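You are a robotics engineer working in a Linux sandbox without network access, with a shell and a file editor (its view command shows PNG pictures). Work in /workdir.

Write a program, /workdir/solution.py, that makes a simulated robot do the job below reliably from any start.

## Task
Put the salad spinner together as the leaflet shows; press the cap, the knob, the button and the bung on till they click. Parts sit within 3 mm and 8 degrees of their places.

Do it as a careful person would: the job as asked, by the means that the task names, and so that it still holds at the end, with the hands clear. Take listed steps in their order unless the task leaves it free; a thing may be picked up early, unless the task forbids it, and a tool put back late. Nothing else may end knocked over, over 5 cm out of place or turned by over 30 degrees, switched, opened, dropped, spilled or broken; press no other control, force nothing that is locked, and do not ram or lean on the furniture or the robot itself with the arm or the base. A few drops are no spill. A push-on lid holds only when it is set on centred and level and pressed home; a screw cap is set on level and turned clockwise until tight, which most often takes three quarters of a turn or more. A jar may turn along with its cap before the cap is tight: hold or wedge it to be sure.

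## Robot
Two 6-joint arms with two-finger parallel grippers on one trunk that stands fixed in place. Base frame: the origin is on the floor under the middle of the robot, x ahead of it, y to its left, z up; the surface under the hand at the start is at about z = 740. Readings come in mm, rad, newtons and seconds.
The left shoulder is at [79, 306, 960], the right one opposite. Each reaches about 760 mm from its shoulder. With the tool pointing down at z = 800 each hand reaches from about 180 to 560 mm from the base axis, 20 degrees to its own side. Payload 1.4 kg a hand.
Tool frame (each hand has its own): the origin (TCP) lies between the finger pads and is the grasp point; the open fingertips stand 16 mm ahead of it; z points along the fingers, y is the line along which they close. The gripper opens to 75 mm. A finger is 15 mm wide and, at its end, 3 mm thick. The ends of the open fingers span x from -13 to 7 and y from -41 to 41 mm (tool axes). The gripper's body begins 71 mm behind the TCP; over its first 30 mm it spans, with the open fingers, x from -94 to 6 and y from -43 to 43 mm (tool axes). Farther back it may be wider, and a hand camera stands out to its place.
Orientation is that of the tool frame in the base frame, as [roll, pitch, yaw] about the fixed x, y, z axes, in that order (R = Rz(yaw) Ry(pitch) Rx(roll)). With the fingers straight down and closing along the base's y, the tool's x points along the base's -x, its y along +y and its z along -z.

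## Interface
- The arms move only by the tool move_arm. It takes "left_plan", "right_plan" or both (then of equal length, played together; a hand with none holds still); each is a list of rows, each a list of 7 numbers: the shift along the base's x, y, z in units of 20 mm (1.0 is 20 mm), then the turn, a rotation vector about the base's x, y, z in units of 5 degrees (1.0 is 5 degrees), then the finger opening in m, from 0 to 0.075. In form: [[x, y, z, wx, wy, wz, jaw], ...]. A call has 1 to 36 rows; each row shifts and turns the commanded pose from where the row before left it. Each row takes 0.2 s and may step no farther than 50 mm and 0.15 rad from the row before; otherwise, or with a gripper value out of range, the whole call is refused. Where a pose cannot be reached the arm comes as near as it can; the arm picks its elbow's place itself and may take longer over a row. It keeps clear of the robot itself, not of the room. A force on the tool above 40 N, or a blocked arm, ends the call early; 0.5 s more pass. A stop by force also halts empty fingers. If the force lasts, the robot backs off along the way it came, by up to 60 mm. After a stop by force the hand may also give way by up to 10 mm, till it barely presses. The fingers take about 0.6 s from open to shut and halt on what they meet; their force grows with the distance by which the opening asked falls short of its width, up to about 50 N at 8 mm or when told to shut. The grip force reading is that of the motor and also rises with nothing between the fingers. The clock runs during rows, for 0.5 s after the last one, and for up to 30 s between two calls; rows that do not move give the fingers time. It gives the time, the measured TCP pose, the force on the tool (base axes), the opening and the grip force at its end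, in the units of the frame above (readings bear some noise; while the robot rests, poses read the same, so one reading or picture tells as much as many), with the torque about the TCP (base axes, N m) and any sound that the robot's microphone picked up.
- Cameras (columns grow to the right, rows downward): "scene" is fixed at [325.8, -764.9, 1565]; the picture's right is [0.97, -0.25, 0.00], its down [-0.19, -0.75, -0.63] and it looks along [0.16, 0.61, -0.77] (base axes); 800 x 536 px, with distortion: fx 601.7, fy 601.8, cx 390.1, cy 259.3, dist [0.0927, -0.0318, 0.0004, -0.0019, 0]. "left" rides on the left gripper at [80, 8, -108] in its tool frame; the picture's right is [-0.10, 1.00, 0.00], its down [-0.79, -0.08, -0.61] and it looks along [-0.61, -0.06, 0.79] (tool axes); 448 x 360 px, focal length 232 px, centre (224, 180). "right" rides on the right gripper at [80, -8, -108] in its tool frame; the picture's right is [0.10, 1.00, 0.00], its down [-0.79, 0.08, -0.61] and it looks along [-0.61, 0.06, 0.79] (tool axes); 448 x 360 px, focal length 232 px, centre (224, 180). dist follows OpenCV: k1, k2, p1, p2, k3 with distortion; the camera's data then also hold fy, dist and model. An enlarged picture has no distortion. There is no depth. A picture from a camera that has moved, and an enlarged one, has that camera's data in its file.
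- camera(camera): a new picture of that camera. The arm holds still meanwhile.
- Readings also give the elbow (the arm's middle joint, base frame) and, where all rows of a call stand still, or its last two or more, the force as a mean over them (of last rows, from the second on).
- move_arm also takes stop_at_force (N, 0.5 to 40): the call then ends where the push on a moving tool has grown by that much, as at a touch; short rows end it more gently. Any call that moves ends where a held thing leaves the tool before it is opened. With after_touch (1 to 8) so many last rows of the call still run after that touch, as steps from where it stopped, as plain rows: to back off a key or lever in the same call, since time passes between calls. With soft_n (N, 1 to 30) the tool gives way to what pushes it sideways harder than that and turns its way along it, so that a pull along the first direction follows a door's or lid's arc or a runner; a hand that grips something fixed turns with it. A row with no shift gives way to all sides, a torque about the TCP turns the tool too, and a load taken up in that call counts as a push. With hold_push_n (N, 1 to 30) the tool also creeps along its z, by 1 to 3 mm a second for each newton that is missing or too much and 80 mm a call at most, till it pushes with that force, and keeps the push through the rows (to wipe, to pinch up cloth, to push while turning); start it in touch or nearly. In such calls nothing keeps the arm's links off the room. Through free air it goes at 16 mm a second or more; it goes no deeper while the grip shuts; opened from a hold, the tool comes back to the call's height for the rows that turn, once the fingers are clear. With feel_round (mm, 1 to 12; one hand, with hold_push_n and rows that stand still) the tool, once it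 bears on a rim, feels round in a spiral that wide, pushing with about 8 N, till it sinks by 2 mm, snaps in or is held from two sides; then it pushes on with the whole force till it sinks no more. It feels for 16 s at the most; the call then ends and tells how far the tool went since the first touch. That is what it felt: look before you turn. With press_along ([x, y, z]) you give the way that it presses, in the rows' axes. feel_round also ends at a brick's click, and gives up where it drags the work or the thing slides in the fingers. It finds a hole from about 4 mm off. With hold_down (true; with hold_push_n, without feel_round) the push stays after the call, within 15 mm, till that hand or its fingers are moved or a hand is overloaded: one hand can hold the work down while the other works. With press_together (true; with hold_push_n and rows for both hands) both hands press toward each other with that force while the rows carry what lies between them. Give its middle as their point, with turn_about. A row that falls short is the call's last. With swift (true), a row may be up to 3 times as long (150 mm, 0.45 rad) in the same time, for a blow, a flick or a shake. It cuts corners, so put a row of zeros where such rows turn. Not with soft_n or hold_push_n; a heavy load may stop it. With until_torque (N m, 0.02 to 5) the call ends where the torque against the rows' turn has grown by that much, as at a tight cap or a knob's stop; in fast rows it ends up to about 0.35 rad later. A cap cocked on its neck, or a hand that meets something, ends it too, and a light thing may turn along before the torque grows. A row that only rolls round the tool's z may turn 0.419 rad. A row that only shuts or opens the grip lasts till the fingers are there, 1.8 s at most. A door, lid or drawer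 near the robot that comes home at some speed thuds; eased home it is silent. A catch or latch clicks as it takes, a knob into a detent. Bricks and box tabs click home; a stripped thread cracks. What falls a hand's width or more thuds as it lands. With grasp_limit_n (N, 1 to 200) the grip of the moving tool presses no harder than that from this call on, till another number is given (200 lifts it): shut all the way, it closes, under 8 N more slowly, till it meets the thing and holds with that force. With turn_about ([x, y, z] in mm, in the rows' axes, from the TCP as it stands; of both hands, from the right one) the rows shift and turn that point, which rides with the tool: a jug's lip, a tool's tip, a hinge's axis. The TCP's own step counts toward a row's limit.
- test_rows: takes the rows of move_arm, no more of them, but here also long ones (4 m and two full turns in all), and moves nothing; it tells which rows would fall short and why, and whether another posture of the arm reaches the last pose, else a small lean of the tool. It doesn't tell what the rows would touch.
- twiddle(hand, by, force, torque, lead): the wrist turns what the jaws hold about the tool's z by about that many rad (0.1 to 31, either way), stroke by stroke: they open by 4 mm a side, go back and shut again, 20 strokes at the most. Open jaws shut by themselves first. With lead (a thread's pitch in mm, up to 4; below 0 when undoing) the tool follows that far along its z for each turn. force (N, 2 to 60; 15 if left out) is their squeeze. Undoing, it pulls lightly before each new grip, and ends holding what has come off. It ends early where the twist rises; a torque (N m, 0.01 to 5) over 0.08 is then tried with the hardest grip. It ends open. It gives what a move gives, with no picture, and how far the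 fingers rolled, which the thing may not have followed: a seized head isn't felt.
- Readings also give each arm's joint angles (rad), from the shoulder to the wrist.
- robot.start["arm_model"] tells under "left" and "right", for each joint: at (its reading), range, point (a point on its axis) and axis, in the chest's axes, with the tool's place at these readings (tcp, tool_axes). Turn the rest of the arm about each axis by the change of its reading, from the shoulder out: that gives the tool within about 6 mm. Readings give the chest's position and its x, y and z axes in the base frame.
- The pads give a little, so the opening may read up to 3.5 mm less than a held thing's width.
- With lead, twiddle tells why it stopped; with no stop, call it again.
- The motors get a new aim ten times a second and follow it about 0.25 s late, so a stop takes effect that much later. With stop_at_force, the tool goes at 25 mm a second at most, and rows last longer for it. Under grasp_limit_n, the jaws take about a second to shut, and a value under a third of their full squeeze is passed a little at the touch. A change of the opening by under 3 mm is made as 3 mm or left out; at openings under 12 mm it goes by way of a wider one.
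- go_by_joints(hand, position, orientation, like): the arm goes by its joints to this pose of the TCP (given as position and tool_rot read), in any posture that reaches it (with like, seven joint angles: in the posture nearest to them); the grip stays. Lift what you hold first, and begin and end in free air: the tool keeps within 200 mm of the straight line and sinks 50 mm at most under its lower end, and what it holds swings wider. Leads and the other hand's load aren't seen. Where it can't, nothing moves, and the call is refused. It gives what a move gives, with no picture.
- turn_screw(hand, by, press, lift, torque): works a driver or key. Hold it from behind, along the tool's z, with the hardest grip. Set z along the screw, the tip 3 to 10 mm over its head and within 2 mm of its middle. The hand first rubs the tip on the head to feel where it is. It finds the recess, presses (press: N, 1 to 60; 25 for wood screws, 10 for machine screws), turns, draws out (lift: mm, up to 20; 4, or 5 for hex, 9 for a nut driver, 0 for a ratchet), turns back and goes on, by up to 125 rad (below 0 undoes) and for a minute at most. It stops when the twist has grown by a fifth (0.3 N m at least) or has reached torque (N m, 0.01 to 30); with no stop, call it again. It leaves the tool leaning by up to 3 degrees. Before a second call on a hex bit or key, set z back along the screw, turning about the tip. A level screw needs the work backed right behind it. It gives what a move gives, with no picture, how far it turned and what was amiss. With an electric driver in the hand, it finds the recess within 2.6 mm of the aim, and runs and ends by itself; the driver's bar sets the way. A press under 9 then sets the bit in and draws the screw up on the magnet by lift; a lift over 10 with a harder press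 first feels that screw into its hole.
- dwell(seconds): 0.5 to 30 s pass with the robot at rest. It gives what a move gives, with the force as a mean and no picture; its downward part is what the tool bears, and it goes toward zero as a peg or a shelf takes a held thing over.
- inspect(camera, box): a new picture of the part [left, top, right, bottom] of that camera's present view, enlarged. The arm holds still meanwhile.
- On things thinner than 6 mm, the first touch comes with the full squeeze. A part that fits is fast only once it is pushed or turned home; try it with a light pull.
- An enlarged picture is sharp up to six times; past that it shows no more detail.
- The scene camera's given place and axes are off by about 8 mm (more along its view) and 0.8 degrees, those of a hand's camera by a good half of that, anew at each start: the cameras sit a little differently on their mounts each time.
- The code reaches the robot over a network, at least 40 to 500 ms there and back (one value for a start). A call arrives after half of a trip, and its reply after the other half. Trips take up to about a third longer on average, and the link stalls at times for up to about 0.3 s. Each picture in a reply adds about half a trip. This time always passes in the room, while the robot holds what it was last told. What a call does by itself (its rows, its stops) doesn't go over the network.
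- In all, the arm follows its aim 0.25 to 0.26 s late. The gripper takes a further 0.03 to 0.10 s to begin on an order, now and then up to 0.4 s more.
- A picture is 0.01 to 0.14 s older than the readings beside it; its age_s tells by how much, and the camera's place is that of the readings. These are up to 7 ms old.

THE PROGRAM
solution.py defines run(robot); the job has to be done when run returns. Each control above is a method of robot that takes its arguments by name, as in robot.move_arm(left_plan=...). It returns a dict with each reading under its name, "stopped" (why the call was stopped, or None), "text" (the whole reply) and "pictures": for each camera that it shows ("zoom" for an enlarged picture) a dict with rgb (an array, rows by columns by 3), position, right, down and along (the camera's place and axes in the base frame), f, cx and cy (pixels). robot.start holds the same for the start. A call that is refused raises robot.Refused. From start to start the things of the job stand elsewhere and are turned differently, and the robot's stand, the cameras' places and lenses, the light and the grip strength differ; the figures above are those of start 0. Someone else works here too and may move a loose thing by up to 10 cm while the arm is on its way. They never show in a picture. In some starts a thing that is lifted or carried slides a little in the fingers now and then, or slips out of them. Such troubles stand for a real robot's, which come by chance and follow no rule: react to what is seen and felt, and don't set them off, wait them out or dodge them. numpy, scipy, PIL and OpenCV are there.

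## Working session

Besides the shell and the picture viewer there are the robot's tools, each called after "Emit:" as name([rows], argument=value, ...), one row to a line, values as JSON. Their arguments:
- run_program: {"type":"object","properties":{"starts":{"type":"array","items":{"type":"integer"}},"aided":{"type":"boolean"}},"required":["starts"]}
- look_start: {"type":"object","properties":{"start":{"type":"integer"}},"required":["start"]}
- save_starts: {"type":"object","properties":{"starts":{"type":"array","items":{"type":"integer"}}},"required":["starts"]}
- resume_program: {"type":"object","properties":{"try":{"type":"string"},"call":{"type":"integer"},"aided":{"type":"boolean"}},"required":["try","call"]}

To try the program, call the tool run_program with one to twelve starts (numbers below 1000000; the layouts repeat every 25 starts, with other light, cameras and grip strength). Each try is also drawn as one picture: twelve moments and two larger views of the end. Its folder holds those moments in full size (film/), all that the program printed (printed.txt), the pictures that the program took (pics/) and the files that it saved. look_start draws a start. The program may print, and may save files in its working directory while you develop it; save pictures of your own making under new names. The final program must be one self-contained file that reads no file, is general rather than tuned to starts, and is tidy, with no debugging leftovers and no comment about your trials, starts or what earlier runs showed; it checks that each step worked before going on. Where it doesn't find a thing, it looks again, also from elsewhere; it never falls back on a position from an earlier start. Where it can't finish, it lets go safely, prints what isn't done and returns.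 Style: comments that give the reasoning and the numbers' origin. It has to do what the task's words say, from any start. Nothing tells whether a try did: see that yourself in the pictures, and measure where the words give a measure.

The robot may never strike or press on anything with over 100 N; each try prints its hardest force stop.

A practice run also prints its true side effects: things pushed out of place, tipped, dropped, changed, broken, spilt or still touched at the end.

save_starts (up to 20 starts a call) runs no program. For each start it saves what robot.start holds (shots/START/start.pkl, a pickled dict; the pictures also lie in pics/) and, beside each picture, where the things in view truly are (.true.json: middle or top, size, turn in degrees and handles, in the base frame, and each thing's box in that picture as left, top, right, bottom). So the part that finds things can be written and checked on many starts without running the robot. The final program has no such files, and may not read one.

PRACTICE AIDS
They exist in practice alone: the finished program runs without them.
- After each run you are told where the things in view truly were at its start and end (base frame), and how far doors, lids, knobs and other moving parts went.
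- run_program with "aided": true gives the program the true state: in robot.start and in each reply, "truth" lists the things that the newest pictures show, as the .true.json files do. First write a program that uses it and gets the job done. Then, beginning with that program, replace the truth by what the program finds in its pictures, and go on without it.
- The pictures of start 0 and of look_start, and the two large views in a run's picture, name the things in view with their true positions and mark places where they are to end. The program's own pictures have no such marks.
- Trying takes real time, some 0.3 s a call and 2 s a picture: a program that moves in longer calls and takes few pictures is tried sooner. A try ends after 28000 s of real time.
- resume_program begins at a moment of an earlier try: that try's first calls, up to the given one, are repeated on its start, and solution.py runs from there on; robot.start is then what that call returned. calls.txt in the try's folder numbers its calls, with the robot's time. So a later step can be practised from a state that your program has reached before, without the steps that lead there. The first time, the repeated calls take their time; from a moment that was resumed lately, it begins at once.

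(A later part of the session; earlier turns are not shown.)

```bash
cd /workdir; cat src/80_handling.py
```

```text
# ======================================================================================
# Taking parts and fitting them
# ======================================================================================


class Seat:
    """Where a part goes: at `offset` on the pin, shaft or socket of `guide`.

    It first meets that guide `entry` mm above its seat and is clear of all at `rise`. It may
    be let go at any of `drops` above the seat, and slides down the rest of the way. If it has
    to be threaded onto something else on its way down, `upper` is its seat on that."""

    def __init__(self, part, guide, offset, entry, rise=None, drops=(0,), clicks=False, upper=None):
        self.part, self.guide, self.offset, self.upper = part, guide, pose(offset), upper
        self.entry, self.rise, self.drops, self.clicks = entry, rise or entry + 12, drops, clicks
        self.pressed = self.done = False

    @property
    def pose(self):
        return self.guide.pose @ self.offset

    def misfit(self):
        """How far the part is aside of the seat's axis and above the seat, and its slant."""
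        M = inverse(self.pose) @ self.part.pose
        return norm(M[:2, 3]), M[2, 3], tilt_of(M)

    @property
    def taken(self):
        """Whether the part sits here, well within the 3 mm and 8 degrees that the task allows."""
        aside, height, slant = self.misfit()
        return self.part.parent is self.guide and aside < 2.4 and abs(height) < 2 and slant < 5 * DEG

    def doubt(self):
        """The standard deviation of the part's place across the axis."""
        belief = self.part.belief
        J = belief.between(self.guide, self.part)[1]
        return np.sqrt(np.linalg.eigvalsh((J @ belief.cov @ J.T)[:2, :2]).max())


def leaflet(bench):
    """The seats in the leaflet's order. The heights are those at which the parts come to rest."""
    bowl, basket, plate, lid, sun, wheel, collar, knob, cap, plunger, button, bung = map(bench.part, (
        "bowl", "basket", "plate", "lid", "sun", "wheel", "collar", "knob", "cap", "plunger", "button", "bung"))
    planets = [part for part in bench.parts if part.kind == "planet"]
    return [
        Seat(basket, bowl, (0, 0, 12), 18, 103, (0, 4, 8)),
        Seat(plate, basket, (0, 0, 73), 5, 30),
        Seat(lid, bowl, (0, 0, 92.5), 7.5, 70, upper=Seat(lid, plate, (0, 0, 7.5), 58.5)),
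        Seat(sun, plate, (0, 0, 18.5), 55.5, drops=(2, 15, 30)),
        *[Seat(planet, lid, (*at, 11), 16, drops=(1, 4, 8)) for planet, at in zip(planets, PLANET_PINS)],
        Seat(wheel, plate, (0, 0, 18.5), 55.5, drops=(1, 4)),
        Seat(collar, plate, (0, 0, 55.5), 18.5, drops=(2, 6)),
        Seat(cap, plate, (0, 0, 65), 9, clicks=True),
        Seat(knob, wheel, (CRANK_X, 0, 25), 16, clicks=True),
        Seat(plunger, lid, (BRAKE_X, 0, 11), 14, drops=(2, 5)),
        Seat(button, lid, (BRAKE_X, 0, 17), 8, clicks=True),
        Seat(bung, lid, (BUNG_X, 0, 13), 6, clicks=True),
    ]


def take(bench, part, carry):
    """Picks the part up with the carry's grip, looking again as the hand comes nearer."""
    arm, grip = carry.arm, carry.grip
    bench.park(bench.other(arm))
    # Opened only a little, fingertips that come too deep land on a gear or flange, not beside it.
    gap = min((9, 6.5, LEAST_GAP)[part.kind in ("planet", "bung"):], key=lambda gap: carry.source.obstacles.crowding(
        part.pose @ carry.take, grip.width + 2 * gap, (0, 15)) - 0.2 * gap)
    arm.jaw = grip.width + 2 * gap
    over = max(put(part.pose, part.shape.cloud)[:, 2].max() + 30 - (part.pose @ carry.take)[2, 3], 25)
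    over = min(np.linspace(over, 25, 4), key=lambda height: carry.source.obstacles.crowding(
        part.pose @ carry.take, arm.jaw, [height]) - 0.05 * height)
    bench.travel(arm, arm.truly(lifted(arm, part.pose @ carry.take, over)))
    bench.take_bearings(bench.shoot(arm.camera), [part])
    if not bench.look_at([arm.camera, bench.scene], [part], part.middle, part.shape.size + 14):
        part.lose()
        raise Trouble(f"the {part.name} is not where it was")
    goal = part.pose @ carry.take
    if not np.isfinite(strain(arm, goal)) or carry.source.obstacles.gaps(goal, hand_pieces(round(arm.jaw))).min() < -1.5:
        raise Trouble(f"the {part.name} lies otherwise than it seemed, and needs another grip")
    bench.glide(arm, raised(goal, 11))
    if not bench.look_at([arm.camera], [part], part.middle, part.shape.size + 8):
        part.lose()
        raise Trouble(f"the {part.name} is not between the fingers")
    bench.glide(arm, raised(part.pose @ carry.take, 4), 6)
    bench.glide(arm, part.pose @ carry.take, 4, within=1.0, tries=8)
    DEV.note("at grasp, off", step_to(part.pose @ carry.take, arm.pose) / spread(1, 1))  # dev
    # The fingers centre the part between them; along them it stays where it was seen.
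    held = inverse(carry.take)
    centre = put(inverse(arm.pose) @ part.pose @ carry.take, PAD) - PAD
    held[[0, 2], 3] += centre[[0, 2]]
    bench.set_jaw(arm, 0)
    if abs(arm.width - grip.width + 1) > 3 or arm.width < 0.8:  # the pads give by a mm or so
        bench.set_jaw(arm, max(grip.width, arm.width) + 2 * LEAST_GAP)
        bench.lift(arm, over)
        part.loosen()
        raise Trouble(f"the fingers did not get the {part.name}")
    part.reset(held, spread((1.2, 0.4, 1.2), (1.5, 3, 1.5)), arm)
    arm.load = part
    bench.lift(arm, carry.source.rise - 3, 8)
    check_load(bench, arm)
    DEV.note("in hand", step_to(part.local, inverse(carry.take)) / spread(1, 1))  # dev
    if (put(part.local @ carry.take, PAD) - PAD)[2] > 5:
        raise Trouble(f"the {part.name} has slid to the fingertips")


def check_load(bench, arm):
    """Measures how the part sits in the fingers; on the way it may have slid."""
    part = arm.load
    part.loosen(0.7)
    view = bench.shoot(arm.camera, part.middle, part.shape.size + 14)
    if not bench.measure(view, part):
        part.loosen(2.5)
        if not bench.measure(view, part) + len(bench.look_at([bench.scene], [part], part.middle, part.shape.size + 25)):
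            raise Trouble(f"the {part.name} is not to be seen in the fingers")


def put_by(bench, arm, goal):
    """Sets the held part down on the table or a board, in this pose."""
    part = arm.load
    with contextlib.suppress(Trouble):
        bench.park(bench.other(arm))
    bench.travel(arm, arm.truly(lifted(arm, goal @ inverse(part.local), 22)))
    bench.take_bearings(bench.shoot(arm.camera), [part])
    with contextlib.suppress(Trouble):  # it has to be set down in any case
        check_load(bench, arm)
    tool = goal @ inverse(part.local)
    # If the part has slid up, the fingertips would reach the table before it does.
    tool = raised(tool, max(0, 1 - bench.obstacles(bench.parts).gaps(tool, hand_pieces(round(arm.width)))[1, :4].min()))
    bench.glide(arm, raised(tool, 5), 6)
    bench.glide(arm, raised(tool, -1), 3, within=1.5, tries=2)  # the joints give, so a mm too far is a soft touch
    arm.load = None
    part.attach(None)
    bench.set_jaw(arm, arm.width + 2 * LEAST_GAP + 1)
    part.doubt(spread(2, 3))
    bench.lift(arm, 30)
    if bench.look_at([arm.camera], [part], part.middle, part.shape.size + 15):
        settle(bench, part)
    else:
        part.lose()


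class Fitting:
    """One go at setting the held part on its seat."""

    def __init__(self, bench, seat, carry):
        self.bench, self.seat, self.carry, self.arm, self.part = bench, seat, carry, carry.arm, seat.part
        self.cameras, self.clicks = [self.arm.camera, bench.scene], bench.clicks

    @property
    def height(self):
        return self.seat.misfit()[1]

    @property
    def clicked(self):
        return self.bench.clicks > self.clicks

    def tool(self, height):
        """The tool's pose with the part at this height, turned about its axis as was planned."""
        return raised(self.seat.pose @ self.carry.leave @ inverse(self.carry.take) @ inverse(self.part.local), height)

    def look(self):
        """Measures the part and its guide from all cameras at hand; gives what was seen."""
        seat, lid = self.seat, self.bench.part("lid")
        things = list(dict.fromkeys(([lid] if lid.parent else []) + [seat.guide, self.part]))
        mouth = (self.part.middle + put(seat.pose, UP * seat.entry)) / 2 if self.arm.load else self.part.middle
        seen = self.bench.look_at(self.cameras, things, mouth, self.part.shape.size + 18)
        DEV.at("seen", seat)  # dev
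        return seen

    def call_helper(self):
        """Brings the other hand's camera round, to look across this one's line of sight. From
        30 degrees above, both rims and walls show."""
        helper, part = self.bench.other(self.arm), self.part
        sight, points = unit(part.middle - self.arm.camera.pose[:3, 3]), part.shape.cloud[::7] * 1.05
        points = put(part.pose, np.r_[points, points[points[:, 2] < 5] - 4 * UP])  # its foot matters most
        if helper.camera not in self.cameras and self.bench.bring_camera(helper, points, 30 * DEG, part, [sight]):
            self.cameras.append(helper.camera)

    def steer(self, height, pace=4):
        """Moves the part towards this height on its seat's axis. Gives the step asked of the
        tool, less what it went: the joints' springs hold that much more than before."""
        part, T, before = self.part.pose, self.seat.pose, self.arm.read
        turn = np.cross(part[:3, 2], T[:3, 2])
        if norm(turn) < 1.0 * DEG:  # the wrist's friction would swallow so small a turn
            turn[:] = 0
        step = lever(self.arm.pose[:3, 3] - part[:3, 3]) @ np.r_[put(T, UP * height) - part[:3, 3], turn]
        self.bench.nudge(self.arm, step, pace)
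        DEV.at(f"steer {height:.1f}", self.seat)  # dev
        return step - step_to(self.arm.read, before)

    def push(self, goal, force, stride):
        """Goes down the axis in strides until the part is at the goal height, clicks or pushes
        back with this force. Gives the stored step, whose reverse takes the push off."""
        stored = np.zeros(6)
        for _ in range(30):
            # The springs take about a mm for each newton, which tells a push even where friction hides it.
            if self.height < goal or self.arm.force[2] > force or stored[2] < -force - 5 or self.clicked:
                break
            stored += self.steer(max(self.height - stride, goal - 0.7))
        return stored

    def slide_in(self):
        """Lowers the part just past the mouth of its guide. Should it land on the rim, it bears
        with only 3 N or so, and can still be slid to the middle. Gives the stored step."""
        stored, idle = np.zeros(6), np.clip(self.arm.force[2], 0, 2.5)
        for _ in range(11):
            over = self.height - self.seat.entry
            if over < -1.5 or self.clicked:
                break
            push = max(self.arm.force[2] - idle, -stored[2] - 5)
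            stored += self.steer(self.height - np.clip((3.5 - push) / 2, 1 if over > 2 and push < 6 else -1.5, 2))
        return stored

    def ease(self):
        """Takes the push off."""
        for _ in range(4):
            if self.arm.force[2] > 3.5:
                self.bench.nudge(self.arm, UP * np.clip(self.arm.force[2] / 2.5, 1.5, 6))

    def jostled(self):
        """Looks again after a touch, which may have moved the part in the fingers, or the work."""
        self.part.loosen(0.5)
        self.seat.guide.loosen(0.4)
        self.look()

    def let_go_height(self):
        """The least height at which the hand is clear of the work, as the part now sits in it."""
        obstacles, width = self.bench.obstacles([self.part]), self.carry.grip.width
        for height in np.arange(self.seat.drops[0], self.seat.drops[-1] + 2.5):
            tool = self.tool(height)
            if np.isfinite(strain(self.arm, tool)) and all(
                    obstacles.gaps(tool, hand_pieces(round(opening))).min() > (0.5 if height < self.seat.drops[-1] else -0.5)
                    for opening in (width, width + 2 * LEAST_GAP - 1)):
                return max(height, self.carry.drop)
        raise Trouble(f"the {self.part.name} has to be gripped anew")

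    def approach(self):
        """Brings the part over its seat, stopping above all else to see that nothing has moved."""
        bench, seat, arm, part = self.bench, self.seat, self.arm, self.part
        top = bench.obstacles([part]).points[:, 2].max()
        high = max(seat.rise, top + 10 - seat.pose[2, 3])
        bench.travel(arm, arm.truly(lifted(arm, self.tool(0), high)))
        check_work(bench, self.cameras)
        check_load(bench, arm)
        self.let_go_height()
        if norm(step_to(self.tool(high), arm.pose)[:2]) > 20:
            bench.travel(arm, arm.truly(lifted(arm, self.tool(0), high)))
        self.steer(self.height)
        self.look()

    def enter(self):
        """Feeds the part onto its guide."""
        seat, bench = self.seat, self.bench
        inside = max(seat.entry - 5, 1.5)
        for attempt in range(5):
            stored = self.push(seat.entry + 5, 7, 20 if self.part.shape.large else 12)
            if self.height > seat.entry + 7:  # it has met something on the way down
                bench.nudge(self.arm, UP * 4 - stored[:3])
                self.jostled()
                self.steer(self.height)
                continue
            self.look()
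            if attempt or seat.doubt() > 0.4:
                self.call_helper()
                self.look()
            self.steer(seat.entry + 2.5)
            if len(self.look() & {self.part, seat.guide}) < 2 and seat.doubt() > 0.7:
                raise Trouble(f"the {self.part.name} or its place is not to be seen")
            for _ in range(3):
                if seat.misfit()[0] > 0.8:
                    self.steer(seat.entry + 2)
            stored = self.slide_in()
            stored += self.push(inside, 7, 2)
            if (self.height > inside or seat.misfit()[0] > 1.5) and not self.clicked:
                self.jostled()
                if seat.clicks and seat.misfit()[0] < 0.7:  # a tight fit resists from the first
                    stored += self.push(inside, 14, 2)
                    if not self.clicked:
                        self.jostled()
                if self.height > seat.entry - 2 and attempt % 2 and not self.clicked:
                    self.ease()
                    bench.drive(self.arm, [self.arm.read], hold_push_n=5, feel_round=3, press_along=[0, 0, -1])
                    stored[:] = 0
                    self.jostled()
            if self.clicked or self.height < seat.entry - 2.5 and seat.misfit()[0] < 2:
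                return
            DEV.note("ENTRY FAILED")  # dev
            bench.nudge(self.arm, UP * 4 - stored[:3])
        raise Trouble(f"the {self.part.name} does not go onto its place")

    def lower(self):
        """Takes the part down its guide, to where it is to be let go."""
        goal = self.let_go_height() + 1
        for attempt in range(3):
            if attempt:  # it has caught on something
                DEV.note("CAUGHT")  # dev
                self.steer(min(self.height + 6, self.seat.entry + 2))
                self.steer(self.height)
            self.push(goal, 7, 7)
            if self.height < goal and self.arm.force[2] < 4.5:
                return
            self.ease()
            self.jostled()
            if self.height < goal + 1:
                return
        if self.height > self.seat.entry - 5:
            raise Trouble(f"the {self.part.name} does not go down to its place")

    def press_home(self):
        """The clicks come at about 10 N; 25 N leaves room under the 40 N at which the arm backs off."""
        for _ in range(2):
            self.push(-7, 25, 2.5)
            firm = self.arm.force[2] > 20
            self.ease()
            if not self.clicked:
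                self.jostled()
            # A click that comes between two calls goes unheard; then the part's height has to tell.
            if self.clicked or firm and self.height < 0.8:
                self.seat.pressed = True
                return

    def press_on_top(self):
        """Presses a part that stands on its place, but has not clicked, with the shut fingertips."""
        bench, arm, part = self.bench, self.arm, self.part
        bench.lift(arm, 15)
        bench.set_jaw(arm, 0)
        corners = put(arm.pose, hand_pieces(0)[0].corners)
        tip = corners[corners[:, 2] < corners[:, 2].min() + 2].mean(0)
        goal = pose(put(part.pose, UP * part.shape.height) - tip) @ arm.pose
        bench.glide(arm, raised(goal, 8))
        bench.glide(arm, raised(goal, 1), 4, within=1.0, tries=3)
        part.attach(arm)  # it goes down with the fingers
        try:
            self.press_home()
        finally:
            part.attach(self.seat.guide)
        bench.lift(arm, 25)
        bench.set_jaw(arm, 40)

    def check(self, drop):
        """Sees where the part has come to rest, having been let go so far above its seat."""
        seat, part = self.seat, self.part
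        spin = about(2, yaw_of(inverse(seat.pose) @ part.pose))
        seat.guide.loosen(0.4)
        part.known = True
        # It sits on its seat, or has stuck on the way down, or hangs askew.
        for height, aside, up, slant in (0, 0.4, 1.5, 0.7), (drop / 2, 1.5, 3 + drop / 3, 4), (drop, 3, 4, 15):
            part.reset(raised(seat.offset, height) @ spin, spread((aside, aside, up), (slant, slant, 3)), seat.guide)
            seen = part in self.look()
            if seen and seat.taken:
                part.reset(seat.offset @ about(2, yaw_of(part.local)), spread(0.35, (0.5, 0.5, 1)), seat.guide)
                if seat.upper:  # the shaft now stands in the middle of the lid's hole, with 0.7 mm of play
                    seat.upper.guide.doubt(spread((1.5, 1.5, 0), 0))
                    M, J = self.bench.belief.between(part, seat.upper.guide)
                    self.bench.belief.learn(J[:2], np.eye(2) / 0.4 ** 2, -M[:2, 3] / 0.4 ** 2)
                return
            self.call_helper()
        if not seen:
            part.lose()
        raise Trouble(f"the {part.name} has not come to rest in its place")

    def run(self):
        bench, seat, arm, carry = self.bench, self.seat, self.arm, self.carry
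        try:
            self.approach()
            for self.seat in filter(None, (seat.upper, seat)):
                self.enter()
            checkpoint(bench, "on_" + self.part.kind)  # dev
            if seat.clicks:
                self.press_home()
            else:
                self.lower()
        except Trouble:
            self.seat = seat
            if arm.load and self.height < seat.rise and seat.misfit()[0] < 15:
                self.steer(seat.rise)
            if arm.load or seat.misfit()[0] > 6:
                raise
        # It has been let go on its guide, or has slipped out right over it.
        drop, arm.load = max(self.height, 0), None
        self.part.attach(seat.guide)
        bench.set_jaw(arm, carry.grip.width + 2 * LEAST_GAP - 1)
        with contextlib.suppress(Trouble):
            bench.lift(arm, max(seat.rise - drop + 5, 15))
        if seat.clicks and not seat.pressed and self.part in self.look() and seat.misfit()[0] < 2.5:
            self.press_on_top()
        self.check(drop)
        seat.done = seat.pressed or not seat.clicks
```

```bash
cd /workdir; cat src/50_planning.py
```

```text
# ======================================================================================
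# Choosing grips, postures and paths
# ======================================================================================

TRUNK_X, TRUNK_TOP = 190.0, 975.0  # test_rows finds the robot's own trunk in the way short of these
SPINS = about(2, np.arange(0, 360, 10) * DEG)


def strain(arm, T):
    """The cost of the arm's posture at each tool pose; infinite out of reach."""
    q = arm.joints(T)
    room = np.minimum(q - JOINT_LOW, JOINT_HIGH - q).min(-1)
    cost = 0.06 / (np.maximum(room, 0) + 0.03) + 0.15 * q[..., 5] ** 2 + 0.5 * q[..., 4] ** 2
    return np.where(room > 0.04, cost, np.inf)


def body_points(arm):
    """Points all over a hand and along its forearm."""
    points = [(a + b) / 2 for piece in hand_pieces(round(arm.width))
              for a, b in itertools.combinations_with_replacement(piece.corners, 2)]
    _, _, elbow, wrist, *_ = links_at(arm.side, arm.q)
    # The robot keeps its arms farther apart than their shapes call for.
    star = np.r_[np.eye(3), -np.eye(3)]
    hand = put(arm.pose, points)[:, None] + 22 * star[np.arange(len(points)) % 6, None]
    forearm = np.linspace(elbow[:3, 3], wrist[:3, 3], 8)[:, None] + 65 * star
    return np.r_[hand.reshape(-1, 3), forearm.reshape(-1, 3)]


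class Obstacles:
    """What a hand has to keep clear of: clouds of points, the table with its boards, the trunk."""

    def __init__(self, clouds, boards=None):
        self.points, self.boards = np.vstack([np.zeros((0, 3)), *clouds]), boards

    def floor(self, points):
        z = np.full(len(points), TABLE_Z if self.boards else BOARD_Z)
        for board in self.boards:
            z[np.all(np.abs(put(board, points)[:, :2]) < BOARD_HALF + 2, axis=1)] = BOARD_Z
        return z

    def gaps(self, T, pieces):
        """Each piece's distance from the clouds, and from table and trunk, up to 40 mm."""
        points = (self.points - T[:3, 3]) @ T[:3, :3]
        points = points[np.abs(points - [0, 0, -90]).max(1) < 240]
        gaps = np.full((2, len(pieces)), 40.0)
        for i, piece in enumerate(pieces):
            offset = points - piece.middle
            near = points[np.einsum("ni,ni->n", offset, offset) < (piece.size + 25) ** 2]
            gaps[0, i] = piece.distance(near).min(initial=40)
            if self.boards is not None:
                corners = put(T, piece.corners)
                below = corners[:, 2] - (self.floor(corners) if corners[:, 2].min() < BOARD_Z + 25 else BOARD_Z)
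                trunk = np.maximum(corners[:, 0] - np.interp(corners[:, 2], [800, 880], [TRUNK_X - 30, TRUNK_X]),
                                   corners[:, 2] - TRUNK_TOP)
                gaps[1, i] = min(below.min() - piece.pad, trunk.min(), 40)
        return gaps

    def crowding(self, T, width, lifts=(0,)):
        """The cost of how near the hand comes to things at T and above it; infinite if it touches."""
        gaps = np.full((2, 8), 40.0)
        for lift in lifts:
            gaps = np.minimum(gaps, self.gaps(raised(T, lift), hand_pieces(round(width))))
            if gaps.min() < 0.5:
                return np.inf
        gaps[1, :4] += 5  # the fingertips are meant to come near the table
        blind = self.gaps(T, [SIGHT])[0, 0] < 0
        return 2 * np.exp(-gaps[:, :4] / 2.5).sum() + 2 * np.exp(-gaps[:, 4:] / 6).sum() + 1.5 * blind


class Grip:
    """A way to hold a part: the tool's poses in the part's frame, one for each spin about its axis."""

    def __init__(self, kind, hold, width, cost):
        self.kind, self.holds, self.width, self.cost = kind, SPINS @ hold, width, cost

    def free(self):
        """At which spins the hand stays clear of the part itself, from open to nearly shut."""
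        own, holds = Obstacles([SHAPES[self.kind].cloud]), self.holds[:None if self.kind in LEAFLET_YAW else 1]
        return np.resize([all(own.gaps(hold, hand_pieces(round(self.width + 2 * gap))).min() > least
                              for gap, least in ((LEAST_GAP, 0.4), (2, 0))) for hold in holds], len(SPINS))


LEAST_GAP = 4.5  # between each opened finger and the part
LEAFLET_YAW = {"lid": -90 * DEG, "wheel": -140 * DEG}  # as seen "from above"; both spin freely
# Where a part can be held: (width, least height of the fingertips, top of that stretch, cost),
# and for a pinch on a wall, that wall's radius and flare.
HOLDS = {
    "bowl": [(3, 80, 100, 0, 84.8, 10.8 * DEG)],
    "basket": [(18, 8, 20, 0), (2.2, 60, 78, 3, 73.2, 11.6 * DEG)],
    "plate": [(12, 42, 73, 0)],
    "lid": [(5, 12.5, 22, 0, 50.5, 0)],
    "sun": [(18.8, 12, 19, 0), (22, 2, 10, 2)],
    "planet": [(14, 11.8, 19, 0), (29, 2, 10, 0.7)],
    "wheel": [(24, 27, 37, 0)],
    "collar": [(22, 1.5, 9, 0)],
    "knob": [(22.8, 31, 44, 0)],
    "cap": [(24, 2, 12, 0)],
    "plunger": [(12, 13, 23, 0)],
    "button": [(30, 8, 20, 0)],
    "bung": [(12.6, 11, 22, 0), (29, 6, 9, 4)],
}


def hand_across(lean, depth):
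    """A tool that leans by this much against the z axis, its fingertips at height 0, and the
    axis through the middle of the fingers' lowest `depth` mm."""
    hand = leaning(0, lean) @ pose(-PAD)
    corners = put(hand, [(6, 0, -20), (6, 0, 16)] + [(x, 0, z) for z, x, _ in FINGER[:2]])
    outline = np.linspace(corners[:-1], corners[1:], 60).reshape(-1, 3)
    tip = outline[outline[:, 2] < outline[:, 2].min() + depth / 2]
    return pose(-np.array([(tip[:, 0].min() + tip[:, 0].max()) / 2, 0, tip[:, 2].min()])) @ hand


@functools.cache
def grips_for(kind):
    """The fingers close square to the part's axis and lean by any angle; a lying part can
    also be taken by its two ends."""
    shape, grips = SHAPES[kind], []
    for width, low, top, cost, *wall in HOLDS[kind]:
        holds = []
        for lean in range(-30, 51, 5) if shape.large else range(-45, 66, 5):  # from above, down to the least height
            hand = hand_across(lean * DEG, min(top - low, 11))
            holds += [(lean, 0, pose((0, radius, low)) @ about(0, -flare) @ hand)
                      for radius, flare in ((wall, np.negative(wall)) if wall else [(0, 0)])]
        if not shape.large:  # from the side or from below, with the pad's own point or a shallower one
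            leans = [lean for lean in range(-180, 180, 5) if abs(lean) > 35 and (abs(lean) < 70 or lean % 10 == 0)]
            holds += [(lean, 0.5 + 0.6 * short, raised(leaning(0, lean * DEG), min(low + 6, (low + top) / 2))
                       @ pose(-PAD - UP * short)) for lean in leans for short in (0, 3)]
        grips += [Grip(kind, hold, width, cost + more + 0.5 * min(abs(lean / 45 - 0.3), 1.5) ** 2)
                  for lean, more, hold in holds]
    if not shape.large:
        grips += [Grip(kind, pose(shape.middle) @ about(0, np.pi / 2) @ pose(-PAD - UP * short), shape.height, 2 + 0.6 * short)
                  for short in (0, 3)]
    return grips


class Station:
    """A pose at which a part is picked up or set down, and what each grip costs there.

    The hand has to be able to rise from it by `rise`, and may let go at any of `drops` above it.
    Grips that are like those of the `failed` carries cost more."""

    def __init__(self, T, obstacles, rise=25, drops=(0,), failed=()):
        self.pose, self.obstacles, self.rise, self.drops, self.failed = T, obstacles, rise, drops, failed
        self.bound, self.cost = functools.cache(self.bound), functools.cache(self.cost)

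    def bound(self, arm, grip):
        """The cost of the arm's posture alone, at each spin."""
        tools = self.pose @ grip.holds
        alike = sum((tools * (carry.source.pose @ carry.take))[:, :3, :3].sum((1, 2)) > 1 + 2 * np.cos(25 * DEG)
                    for carry in self.failed if carry.arm is arm)
        return strain(arm, np.array([tools, raised(tools, self.rise)])).max(0) + 2 * alike

    def cost(self, arm, grip):
        """The whole cost at each spin, and the drop that it takes."""
        costs, drops = np.full(len(SPINS), np.inf), np.zeros(len(SPINS))
        for i in np.flatnonzero(np.isfinite(self.bound(arm, grip))):
            for drop in self.drops:
                cost = self.bound(arm, grip)[i] + 0.12 * drop
                if cost < costs[i]:
                    cost += self.obstacles.crowding(self.pose @ grip.holds[i], grip.width + 2 * LEAST_GAP,
                                                    np.linspace(drop, max(self.rise, drop), 3))
                    if cost < costs[i]:
                        costs[i], drops[i] = cost, drop
        return costs, drops


class Carry:
    """The cheapest way for one hand to take a part from one station to another."""

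    def __init__(self, arms, kind, source, target, limit=40.0, yaw=None):
        self.cost, self.arm, self.source, self.target = limit, None, source, target
        options = []
        for arm, grip in itertools.product(arms, grips_for(kind)):
            bound = grip.cost + source.bound(arm, grip).min()
            if bound < limit:
                options.append((bound + target.bound(arm, grip).min(), arm, grip))
        # A part whose yaw shows is turned as the leaflet has it, where that costs little.
        turns = yaw_of(target.pose) + (np.arange(len(SPINS)) - np.arange(len(SPINS))[:, None]) * 10 * DEG
        askew = 0 if yaw is None else 1.5 * np.minimum(np.abs(wrap(turns - yaw)), 2)
        for bound, arm, grip in sorted(options, key=lambda option: option[0]):
            if bound >= self.cost:
                break
            if not grip.free.any():
                continue
            taking = np.where(grip.free, grip.cost + source.cost(arm, grip)[0], np.inf)
            if taking.min() + target.bound(arm, grip).min() < self.cost:
                setting, drops = target.cost(arm, grip)
                costs = taking[:, None] + setting + askew
                i, j = np.unravel_index(costs.argmin(), costs.shape)
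                if costs[i, j] < self.cost:
                    self.cost, self.arm, self.grip, self.drop = costs[i, j], arm, grip, drops[j]
                    self.take, self.leave = grip.holds[i], grip.holds[j]

    def __bool__(self):
        return self.arm is not None


def free_spots(part, obstacles):
    """Level places on and between the boards where the part would stand clear of all else:
    rows of (x, y, z, the room left around it)."""
    corners = np.vstack([put(inverse(board), np.array(BOARD.lines)[:, 0]) for board in obstacles.boards])
    shape, spots = part.shape, []
    foot = norm(shape.cloud[shape.cloud[:, 2] < 9, :2]).max() if shape.large else shape.size
    ring = (foot + 4) * SPINS[::3, :3, 0]
    area = Convex([(x, y, z) for x, y, _ in corners for z in (0, 2000)])  # surely all table
    others = cKDTree(obstacles.points)
    for x, y in itertools.product(*(np.arange(low, high, 15) for low, high in zip(corners.min(0)[:2], corners.max(0)))):
        levels = obstacles.floor(ring + (x, y, 0))
        if np.ptp(levels) == 0 and area.distance(ring + (x, y, 1000)).max() < 0.2 * foot:
            room = others.query(shape.cloud[::9] + (x, y, levels[0]), distance_upper_bound=70)[0].min()
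            spots.append((x, y, levels[0], min(room, 70)))
    return np.array([spot for spot in spots if spot[3] > 8]).reshape(-1, 4)


def rests_for(part, obstacles):
    """A few stations at which the part can be put by to change the grip or the hand."""
    spots, rests = free_spots(part, obstacles), []
    for wanted in (330, 0), (400, 0), (400, 200), (400, -200), (380, 380), (380, -380), (500, 100), (500, -100):
        if not len(spots):
            break
        x, y, z, _ = spots[np.argmin(norm(spots[:, :2] - wanted) - 2.5 * spots[:, 3])]
        spots = spots[norm(spots[:, :2] - (x, y)) > 40]
        rests.append(pose((x, y, z)))
        if not part.shape.large and tilt_of(part.pose) > 55 * DEG:  # it may as well lie, along an arm's reach
            for side, head in itertools.product(ARM_BASE, (1, -1)):
                way = np.arctan2(y - ARM_BASE[side][1], x - ARM_BASE[side][0])
                rests.append(pose((x, y, z + part.shape.radius)) @ about(2, way) @ about(1, head * np.pi / 2)
                             @ pose(-part.shape.middle))
    return [Station(T, obstacles) for T in rests]


def taking_cost(arms, part, obstacles, limit):
    """The least cost of picking the part up at all."""
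    source = Station(part.pose, obstacles)
    for arm, grip in sorted(itertools.product(arms, grips_for(part.kind)), key=lambda option: option[1].cost):
        if grip.cost + source.bound(arm, grip).min() < limit and grip.free.any():
            limit = min(limit, grip.cost + source.cost(arm, grip)[0][grip.free].min())
    return limit


def plan_carry(arms, part, source, target):
    """The first carry on the cheapest way between two stations: straight there, or by way of a rest."""
    yaw = LEAFLET_YAW.get(part.kind)
    best = Carry(arms, part.kind, source, target, yaw=yaw)
    total, detour = best.cost, 6  # putting a part by is worth avoiding, but not at any price
    if total > detour + 5:
        for rest in rests_for(part, source.obstacles):
            first = Carry(arms, part.kind, source, rest, total - detour - 2)
            second = first and Carry(arms, part.kind, rest, target, total - detour - first.cost, yaw)
            if second:
                best, total = first, first.cost + second.cost + detour
    if not best:
        raise Trouble(f"no grip takes the {part.name} to its place")
    best.total = total  # dev
    return best


def lifted(arm, T, height):
    """The posture with the tool so far above T, or as near to that as the arm gets."""
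    return np.clip(arm.joints(raised(T, height), 0.4), JOINT_LOW + 0.04, JOINT_HIGH - 0.04)


def path_to(arm, goal, obstacles):
    """Joint postures from here to the true tool pose goal: up, across and down, as low as is safe."""
    pieces = hand_pieces(round(max(arm.width, arm.jaw)))
    if arm.load:
        pieces = pieces + [Convex(put(arm.load.local, arm.load.shape.cloud[::5]), 2)]

    def gap(T):
        return obstacles.gaps(T, pieces).min()

    def beside(T):
        """A pose near T from which the hand can rise freely, in case something overhangs it."""
        def room(T):
            return min(gap(arm.truly(lifted(arm, T, z))) for z in range(0, 130, 25))
        shifts = [0 * UP, *(far * way for far in (15, 30, 55) for way in SPINS[::4, :3, 0])]
        return pose(max(shifts, key=lambda shift: min(room(pose(shift) @ T), 12) - norm(shift) / 15)) @ T

    options, least = [], min(0, gap(arm.pose) - 1)
    for sidestep in False, True:
        if max((gap for _, gap, _ in options), default=-np.inf) > min(6, gap(arm.pose) - 1, gap(goal) - 1):
            break
        ends = [beside(T) if sidestep else T for T in (arm.pose, goal)]
        lowest = min(arm.pose[2, 3], goal[2, 3])
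        for height in [0] + [z for z in (830, 870, 910, 950, 990, 1040, 1100) if z > lowest]:
            first, last = ([lifted(arm, T, z) for z in (0, height - T[2, 3])[not sidestep:] if z >= 0] for T in ends)
            path = np.vstack([np.linspace(a, b, int(np.abs(b - a).max() / 0.05) + 2)[1:]
                              for a, b in itertools.pairwise([arm.q, *first, *last[::-1], arm.joints(goal)])])
            poses = np.array([arm.pose] + [arm.truly(q) for q in path])
            lengths, gaps = norm(np.diff(poses[:, :3, 3], axis=0)), np.array([gap(T) for T in poses[1:]])
            if gaps.min() > least:
                options.append(((lengths + 2) @ (1 + 40 * np.exp(-gaps / 7)), gaps.min(), path))
                if gaps.min() > 25:
                    break
    if not options:
        raise Trouble(f"the {arm.side} hand has no free way there")
    return min(options, key=lambda option: option[0])[2]


def viewpoints(arm, points, obstacles, hidden_from, dip, besides):
    """The best few tool poses from which the arm's camera sees these points, looking down by about
    `dip` and across the lines of sight `besides`; hidden_from(eye, points) tells which are covered."""
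    middle, mount = points.mean(0), arm.camera.local[:3, 3]
    way = np.arctan2(*(middle - ARM_BASE[arm.side])[1::-1])
    # The lines of sight pass over or between the open fingers.
    heading, lean, up, aside, far = np.array(list(itertools.product(
        range(-75, 76, 25), range(0, 80, 13), (18, 33), (-20, 0, 20), (210, 280, 360, 460)))).T
    tools = leaning(way + heading * DEG, lean * DEG)
    rays = (tools @ about(1, -up * DEG) @ about(0, aside * DEG))[:, :3, 2]
    eyes = middle - far[:, None] * rays
    tools[:, :3, 3] = eyes - tools[:, :3, :3] @ mount
    alike = np.max([np.abs(rays @ other) for other in besides] + [0 * far], axis=0)
    bounds = strain(arm, tools) + far / 200 + 4 * alike ** 2 + 8 * (rays[:, 2] + np.sin(dip)) ** 2
    bounds[tools[:, 2, 3] < TABLE_Z + 70] = np.inf
    found = []
    for i in np.argsort(bounds)[:250]:
        if bounds[i] > (found[5][0] if len(found) > 5 else 12):
            break
        gap = obstacles.gaps(tools[i], hand_pieces(75)).min()
        if gap > 20:
            found = sorted(found + [(bounds[i] + (40 - gap) / 15 + 7 * hidden_from(eyes[i], points).mean(), i)])
    return [tools[i] for _, i in found[:6]]
```

```bash
cd /workdir; cat src/60_bench.py; cat src/75_searching.py
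```

```text
# ======================================================================================
# Moving and looking
# ======================================================================================


def rows_through(arm, poses):
    return [[*map(float, step_to(b, a) / spread(20, 5)), arm.jaw / 1000] for a, b in itertools.pairwise(poses)]


def shortfall(reply):
    """By how many mm a row falls short at the worst; a turn counts as at the hand's length."""
    found = re.findall(r"short by ([\d.]+) mm and ([\d.]+) rad", reply["text"])
    return max([float(mm) + 100 * float(rad) for mm, rad in found], default=0.0)


class Bench:
    """The robot and all that is known of its workplace."""

    def __init__(self, robot):
        self.robot, self.belief = robot, Belief()
        self.arms = [Arm(self.belief, side, robot.start) for side in ARM_BASE]
        # The scene camera's stated place is off by about 8 mm and 0.8 degrees.
        self.scene = Camera(self.belief, "scene", robot.start["pictures"]["scene"], spread(10, 1))
        self.boards = [Thing(self.belief, "board") for _ in range(2)]
        self.parts = [Thing(self.belief, kind) for kind in SHAPES for _ in range(3 if kind == "planet" else 1)]
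        self.clicks = self.upsets = 0  # how many have been heard, and how often a thing was not where it should be

    def part(self, kind):
        return next(part for part in self.parts if part.kind == kind)

    def other(self, arm):
        return self.arms[1 - self.arms.index(arm)]

    def ask(self, control, **arguments):
        reply = getattr(self.robot, control)(**arguments)
        DEV.asked(self, control, arguments, reply)  # dev
        self.clicks += bool(re.search("heard:.*(snap|click)", reply["text"]))
        for arm in self.arms:
            if arm.side + "_position" in reply:
                arm.take_reading(reply)
            elif arguments.get("camera") == arm.side:  # a picture's place tells how far the arm has crept
                picture, = reply["pictures"].values()
                arm.take_pose(stated_pose(picture) @ inverse(arm.camera.mount))
        return reply

    def obstacles(self, without=(), arms=()):
        clouds = [put(part.pose, part.shape.cloud) for part in self.parts if part.known and part not in without]
        return Obstacles(clouds + [body_points(arm) for arm in arms],
                         [inverse(board.pose) for board in self.boards if board.known])

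    def ground(self, points, without=None):
        """The height at which something would come to lie there: on the table, a board or a large part."""
        heights = self.obstacles(self.parts).floor(points)
        for part in self.parts:
            if part.known and part.shape.large and part is not without:
                heights = np.maximum(heights, part.pose[2, 3] + part.shape.top(points - part.pose[:3, 3]))
        return heights

    def in_area(self, points):
        """Which points lie where the things are. The table's front edge runs just before the boards."""
        if not self.boards[0].known:
            return np.ones(points.shape[:-1], bool)
        corners = np.vstack([put(board.pose, np.array(BOARD.lines)[:, 0]) for board in self.boards])
        return np.all((points > corners.min(0) - (25, 150, np.inf)) & (points < corners.max(0) + (90, 150, np.inf)), -1)

    # ---------------------------------------------------------------------- moving

    def drive(self, arm, poses, pace=30, rest=0, **options):
        """Takes the tool from its present reading through these, by up to pace mm a row, and
        then stands still for rest rows. Gives the last reply."""
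        poses = [arm.read, *arm.aims(poses)]
        steps = np.array([step_to(b, a) for a, b in itertools.pairwise(poses)])
        marks = np.r_[0, np.cumsum(np.maximum(norm(steps[:, :3]) / pace, norm(steps[:, 3:]) / 0.13) + 1e-6)]
        count = int(np.ceil(marks[-1]))
        times = np.linspace(0, marks[-1], count + 1)[1:]
        if count > 3:  # the first and the last row go at a third of the pace
            times = np.interp(np.arange(1, count + 3), [0, 1, count + 1, count + 2],
                              [0, 1 / 3, marks[-1] - 1 / 3, marks[-1]])
        legs = np.minimum(np.searchsorted(marks, times), len(steps)) - 1
        poses = [arm.read] + [nudged(poses[i], steps[i] * (t - marks[i]) / (marks[i + 1] - marks[i]))
                              for i, t in zip(legs, times)]
        rows = rows_through(arm, poses + poses[-1:] * rest)
        for first in range(0, len(rows), 36):
            reply = self.ask("move_arm", **{arm.side + "_plan": rows[first:first + 36]}, **options)
            if arm.load and (arm.width < 0.8 or "left the tool" in reply["text"]):
                part, arm.load = arm.load, None
                part.lose()
                raise Trouble(f"the {part.name} slipped out of the fingers")
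            if reply["stopped"] and not options or shortfall(reply) > 6:
                raise Trouble(f"the {arm.side} arm was stopped: {reply['stopped'] or 'out of reach'}")
        return reply

    def nudge(self, arm, step, pace=4):
        """A short step; one row of rest lets the arm settle before it is read."""
        self.drive(arm, [nudged(arm.read, np.pad(step, (0, 6 - len(step))))], pace, rest=1)
        arm.review_lag()

    def travel(self, arm, goal, without=()):
        """Goes to a true tool pose, over whatever is in the way."""
        path = path_to(arm, goal, self.obstacles([arm.load, *without], [self.other(arm)]))
        poses = [tool_at(arm.side, q) for q in path]
        trial = rows_through(arm, [arm.read] + poses[::-(len(poses) // 12 + 1)][::-1])
        if shortfall(self.ask("test_rows", **{arm.side + "_plan": trial})) > 6:
            raise Trouble(f"the {arm.side} arm cannot go that way")
        self.drive(arm, poses, 28 if arm.load else 42, rest=1)

    def bring_camera(self, arm, points, dip, thing=None, besides=()):
        """Takes an empty hand to where its camera sees these points (of that thing) well.
        Gives the view from there, or None if it cannot get to any such place."""
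        arm.jaw, obstacles = 75, self.obstacles()
        # The other hand needs room to go down with its part, and up again.
        obstacles.points = np.vstack([obstacles.points, *(body_points(self.other(arm)) + UP * z for z in (-45, 0, 45))])
        for goal in viewpoints(arm, points, obstacles, self.cover(arm.camera, thing), dip, besides):
            with contextlib.suppress(Trouble):
                self.travel(arm, goal)
                view = self.shoot(arm.camera)
                self.take_bearings(view, [thing])
                return view
        return None

    def glide(self, arm, goal, pace=12, within=0.0, tries=1):
        """Goes straight to a true tool pose nearby. Each step ends a mm or two off at random, so
        it is repeated until the height is `within` so much, and the rest within a little more."""
        for _ in range(tries):
            step = step_to(goal, arm.pose)
            if np.all(np.abs(step) < within * spread((1.5, 1.5, 1), 1.5)):
                break
            self.nudge(arm, step, pace)

    def lift(self, arm, height, pace=10):
        self.drive(arm, [tool_at(arm.side, lifted(arm, arm.pose, h)) for h in (height / 2, height)], pace)

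    def set_jaw(self, arm, opening, **options):
        arm.jaw = float(np.clip(opening, 0, 75))
        self.drive(arm, [arm.read], rest=1, **options)

    def park(self, arm, other_first=True):
        """Swings the arm out to its side, where it hides nothing and is in nobody's way."""
        way = np.sign(ARM_BASE[arm.side][1]) * 85 * DEG
        goal = pose(ARM_BASE[arm.side]) @ about(2, way) @ pose((260, 0, 45)) @ leaning(0, 10 * DEG)
        try:
            if norm(step_to(goal, arm.pose)[:3]) > 50:
                self.travel(arm, goal)
        except Trouble:
            if not other_first or self.other(arm).load:
                raise
            self.park(self.other(arm), False)
            self.park(arm, False)

    # ---------------------------------------------------------------------- looking

    def shoot(self, camera, point=None, radius=None):
        """A picture; given a point, an enlarged one that holds this many mm around it."""
        if point is not None:
            x, y, z = put(inverse(camera.pose), point)
            k1, k2 = camera.distortion[:2]
            ray = np.array([x, y]) / max(z, 20)
            middle = camera.centre + camera.f * ray * (1 + k1 * ray @ ray + k2 * (ray @ ray) ** 2)
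            # Enlarged pictures gain nothing past six times.
            share = max(2 * radius * camera.f / max(z, 20) * np.sqrt(1 + ray @ ray) / camera.extent[1], 1 / 6)
            if share < 0.85:
                half = camera.extent * share / 2
                middle = np.clip(middle, half, camera.extent - half)
                window = [int(round(v)) for v in (*(middle - half), *(middle + half))]
                return View(camera, self.ask("inspect", camera=camera.name, box=window)["pictures"]["zoom"])
        return View(camera, self.ask("camera", camera=camera.name)["pictures"][camera.name])

    def cover(self, camera, thing=None):
        """Gives hidden(eye, points): which points the hands and the other parts hide from an eye."""
        covers = [(part.pose, part.shape, {}) for part in self.parts if part.known and part is not thing]
        for arm in self.arms:
            own = camera is arm.camera
            covers += [(arm.pose, piece, {"margin": 1 if own else 2})
                       for piece in hand_pieces(round(arm.width))[:5 if own else None]]
            if not own:
                covers += [(T, ARM_LINK, {"margin": 5}) for T in links_at(arm.side, arm.q)[1:3]]
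        covers = [(inverse(T), put(T, shape.middle), shape, more) for T, shape, more in covers]

        def hidden(eye, points):
            hit, rays, far = np.zeros(len(points), bool), unit(points - eye), norm(points - eye)
            for back, middle, shape, more in covers:
                along = np.clip(rays @ (middle - eye), 0, far)
                near = ~hit & (norm(eye + rays * along[:, None] - middle) < shape.size + 5)
                if near.any():
                    hit[near] = shape.blocks(put(back, points[near]), put(back, eye), **more)
            return hit
        return hidden

    def fit(self, view, thing, thorough=False):
        M, J = self.belief.between(view.camera, thing)
        eye, hidden = view.camera.pose, self.cover(view.camera, thing)
        fit = Fit(view, thing.shape, M, J @ self.belief.cov @ J.T,
                  lambda points: hidden(eye[:3, 3], put(eye, points)), thorough=thorough)
        fit.J = J
        return fit

    def measure(self, view, thing, firm=False):
        """Learns from where the thing is in this view; tells whether it was seen there."""
        fit, before = self.fit(view, thing), self.belief.cov.copy()
        # Perhaps it has been nudged, alone or with all else: that is believed if it explains the picture better.
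        for alone in (True, False)[not thing.parent:]:
            if firm or fit.count < 20 or fit.match > 0.7 and fit.surprise < 10:
                break
            kept, self.belief.cov = self.belief.cov, before.copy()
            thing.loosen(alone=alone)
            if view.camera.parent and not alone:
                view.camera.parent.loosen()
            again = self.fit(view, thing, thorough=not alone)
            if again.good and again.match - fit.match > 0.07 - 0.004 * (fit.surprise - again.surprise):
                again.loose = f"LOOSE{'' if alone else 'ALL'}(m{fit.match:.2f} s{fit.surprise:.0f})"  # dev
                fit = again
                self.upsets += 1
            else:
                self.belief.cov = kept
        DEV.fitted(self, view, thing, fit)  # dev
        if fit.good:
            self.belief.learn(fit.J, fit.info, fit.pull)
        return fit.good

    def look_at(self, cameras, things, point, radius):
        """Measures these things in an enlarged picture from each camera; gives those that were seen."""
        upsets, views = self.upsets, [self.shoot(camera, point, radius) for camera in cameras]
        pairs = list(itertools.product(views, things))
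        seen = {thing for view, thing in pairs if self.measure(view, thing)}
        if self.upsets > upsets and len(pairs) > 1:  # what was learnt before the upset has been doubted with it
            seen |= {thing for view, thing in pairs if self.measure(view, thing, firm=True)}
        return seen

    def take_bearings(self, view, without=()):
        """Measures the large parts in a view, which fixes where its camera truly is."""
        large = [part for part in self.parts if part.known and part.shape.large and part not in without
                 and view.shows(put(inverse(view.camera.pose), part.middle), -40)]
        large.sort(key=lambda part: -unit(put(inverse(view.camera.pose), part.middle))[2])
        return sum(self.measure(view, part) for part in large)

    def check_fingers(self, arm):
        """Measures where the camera sits on the hand, by the open fingers in its picture.
        Gives the number of pictures in which that worked."""
        good = 0
        for view in self.shoot(arm.camera), self.shoot(arm.camera, put(arm.pose, (-12, 0, 0)), 48):
            M, J = self.belief.between(arm.camera, arm)
            fit = Fit(view, finger_edges(arm.width), M, J @ self.belief.cov @ J.T, nothing_hidden, thorough=True)
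            DEV.fitted(self, view, None, fit)  # dev
            if fit.good and fit.match > 0.66:  # more than one finger alone could give
                self.belief.learn(J, fit.info, fit.pull)
                good += 1
        return good

# ======================================================================================
# Looking round
# ======================================================================================


def survey(bench):
    """Finds the boards and the parts, and learns on the way how the arms differ from their readings."""
    large = [part for part in bench.parts if part.shape.large]
    for arm in bench.arms:
        bench.park(arm)
    view = bench.shoot(bench.scene)
    spot(bench, view, large)
    slopes = board_slopes(bench, view)
    for arm in bench.arms:
        base = ARM_BASE[arm.side]
        near = sorted((part.middle for part in large if part.known), key=lambda middle: norm(middle - base))
        aim = np.mean(near[:2] or [(450, base[1] / 2, BOARD_Z)], axis=0)
        checks = 0
        # Four postures that between them turn every joint: (heading, lean, distance, opening).
        for heading, lean, far, opening in (0, 5, 340, 75), (45, 20, 300, 40), (-40, 10, 320, 75), (10, 42, 330, 55):
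            T = leaning(np.arctan2(*(aim - base)[1::-1]) + np.sign(base[1]) * heading * DEG, lean * DEG)
            eye = T @ arm.camera.local
            T[:3, 3] = aim - eye[:3, 3] - far * unit(eye[:3, :3] @ [0, -0.2, 1])  # just over the fingers
            T[2, 3], arm.jaw = max(T[2, 3], 910), opening  # 70 mm above the tallest part
            if np.isfinite(strain(arm, T)):
                with contextlib.suppress(Trouble):
                    bench.travel(arm, T)
            if checks < 3:
                checks += bench.check_fingers(arm)
            view = bench.shoot(arm.camera)
            if bench.take_bearings(view):
                slopes += board_slopes(bench, view)
            spot(bench, view, large)
        bench.park(arm)
    if not search(bench, large):
        raise Trouble("not all of the large parts are to be seen")
    find_boards(bench, slopes)
    view = bench.shoot(bench.scene)
    for thing in bench.boards + large:
        bench.measure(view, thing)
    for part in large:
        settle(bench, part)
    search(bench, bench.parts)  # what is not found now may show once the large parts are gone


def search(bench, parts):
    """Looks for those of the parts that are not known; tells whether all have been found.

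    The cameras first look from where they are. Then a hand takes its camera to wherever the
    table has been seen least, beginning near where a lost part was last."""
    grid = MAP[::12, ::12].reshape(-1, 3)
    grid = grid[bench.in_area(grid)]
    grid[:, 2] = bench.ground(grid) + 8
    unseen = np.ones(len(grid))
    for part in parts:
        if not part.known and part.pose[2, 3]:
            unseen += 12 * np.exp(-0.5 * (norm(grid[:, :2] - part.middle[:2]) / 80) ** 2)
    neighbours = norm(grid[:, None] - grid) < 70

    def look(view, worth):
        spot(bench, view, parts)
        eye = view.camera.pose
        seen = view.shows(put(inverse(eye), grid), 12) & ~bench.cover(view.camera)(eye[:3, 3], grid)
        # Under half a pixel to the mm, a small part is easily missed.
        unseen[seen] *= 1 - worth * ramp(view.f / norm(grid[seen] - eye[:3, 3]), 0.25, 0.6)

    for arm in bench.arms:
        if not all(part.known for part in parts) and bench.in_area(arm.pose[:3, 3]):
            look(bench.shoot(arm.camera), 0.6)
    for turn in range(12):
        if all(part.known for part in parts):
            return True
        if turn % 6 == 0:
            for arm in bench.arms:
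                bench.park(arm)
            view = bench.shoot(bench.scene)
            bench.take_bearings(view)
            look(view, 0.8)
            continue
        patch = neighbours[np.argmax(neighbours @ unseen ** 2)]
        patch &= unseen > 0.5 * unseen[patch].max()
        for arm in sorted(bench.arms, key=lambda arm: norm(grid[patch].mean(0) - ARM_BASE[arm.side])):
            bench.park(bench.other(arm))
            if view := bench.bring_camera(arm, grid[patch], 70 * DEG):
                look(view, 0.85)
                break
        unseen[patch] *= 0.5
    return all(part.known for part in parts)


def check_work(bench, cameras):
    """Makes sure of where the bowl is, with all that is on it: someone may have moved it."""
    bowl = bench.part("bowl")
    work = [part for part in bench.parts if part.shape.large and part.rides_on(bowl)][::-1]
    views = []
    for camera in cameras:
        views.append(bench.shoot(camera))
        if sum(bench.measure(views[-1], part) for part in work):
            return
    DEV.note("WORK MOVED?")  # dev
    for view in views:
        before = bench.belief.cov.copy()
        bowl.doubt(spread((40, 40, 0.2), (0.2, 0.2, 20)))
        fit = max((bench.fit(view, part) for part in work), key=lambda fit: fit.match * fit.good)
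        if fit.good and fit.match > 0.6:
            bench.belief.learn(fit.J, fit.info, fit.pull)
            for part in work[::-1]:
                if part.kind in LEAFLET_YAW:
                    part.local = inverse(part.parent.pose) @ best_spins(view, part.shape, part.pose)[0]
                    part.doubt(spread(0, (0, 0, 5)))
                bench.measure(view, part)
            return
        bench.belief.cov = before
    raise Trouble("the bowl is not to be seen")
```

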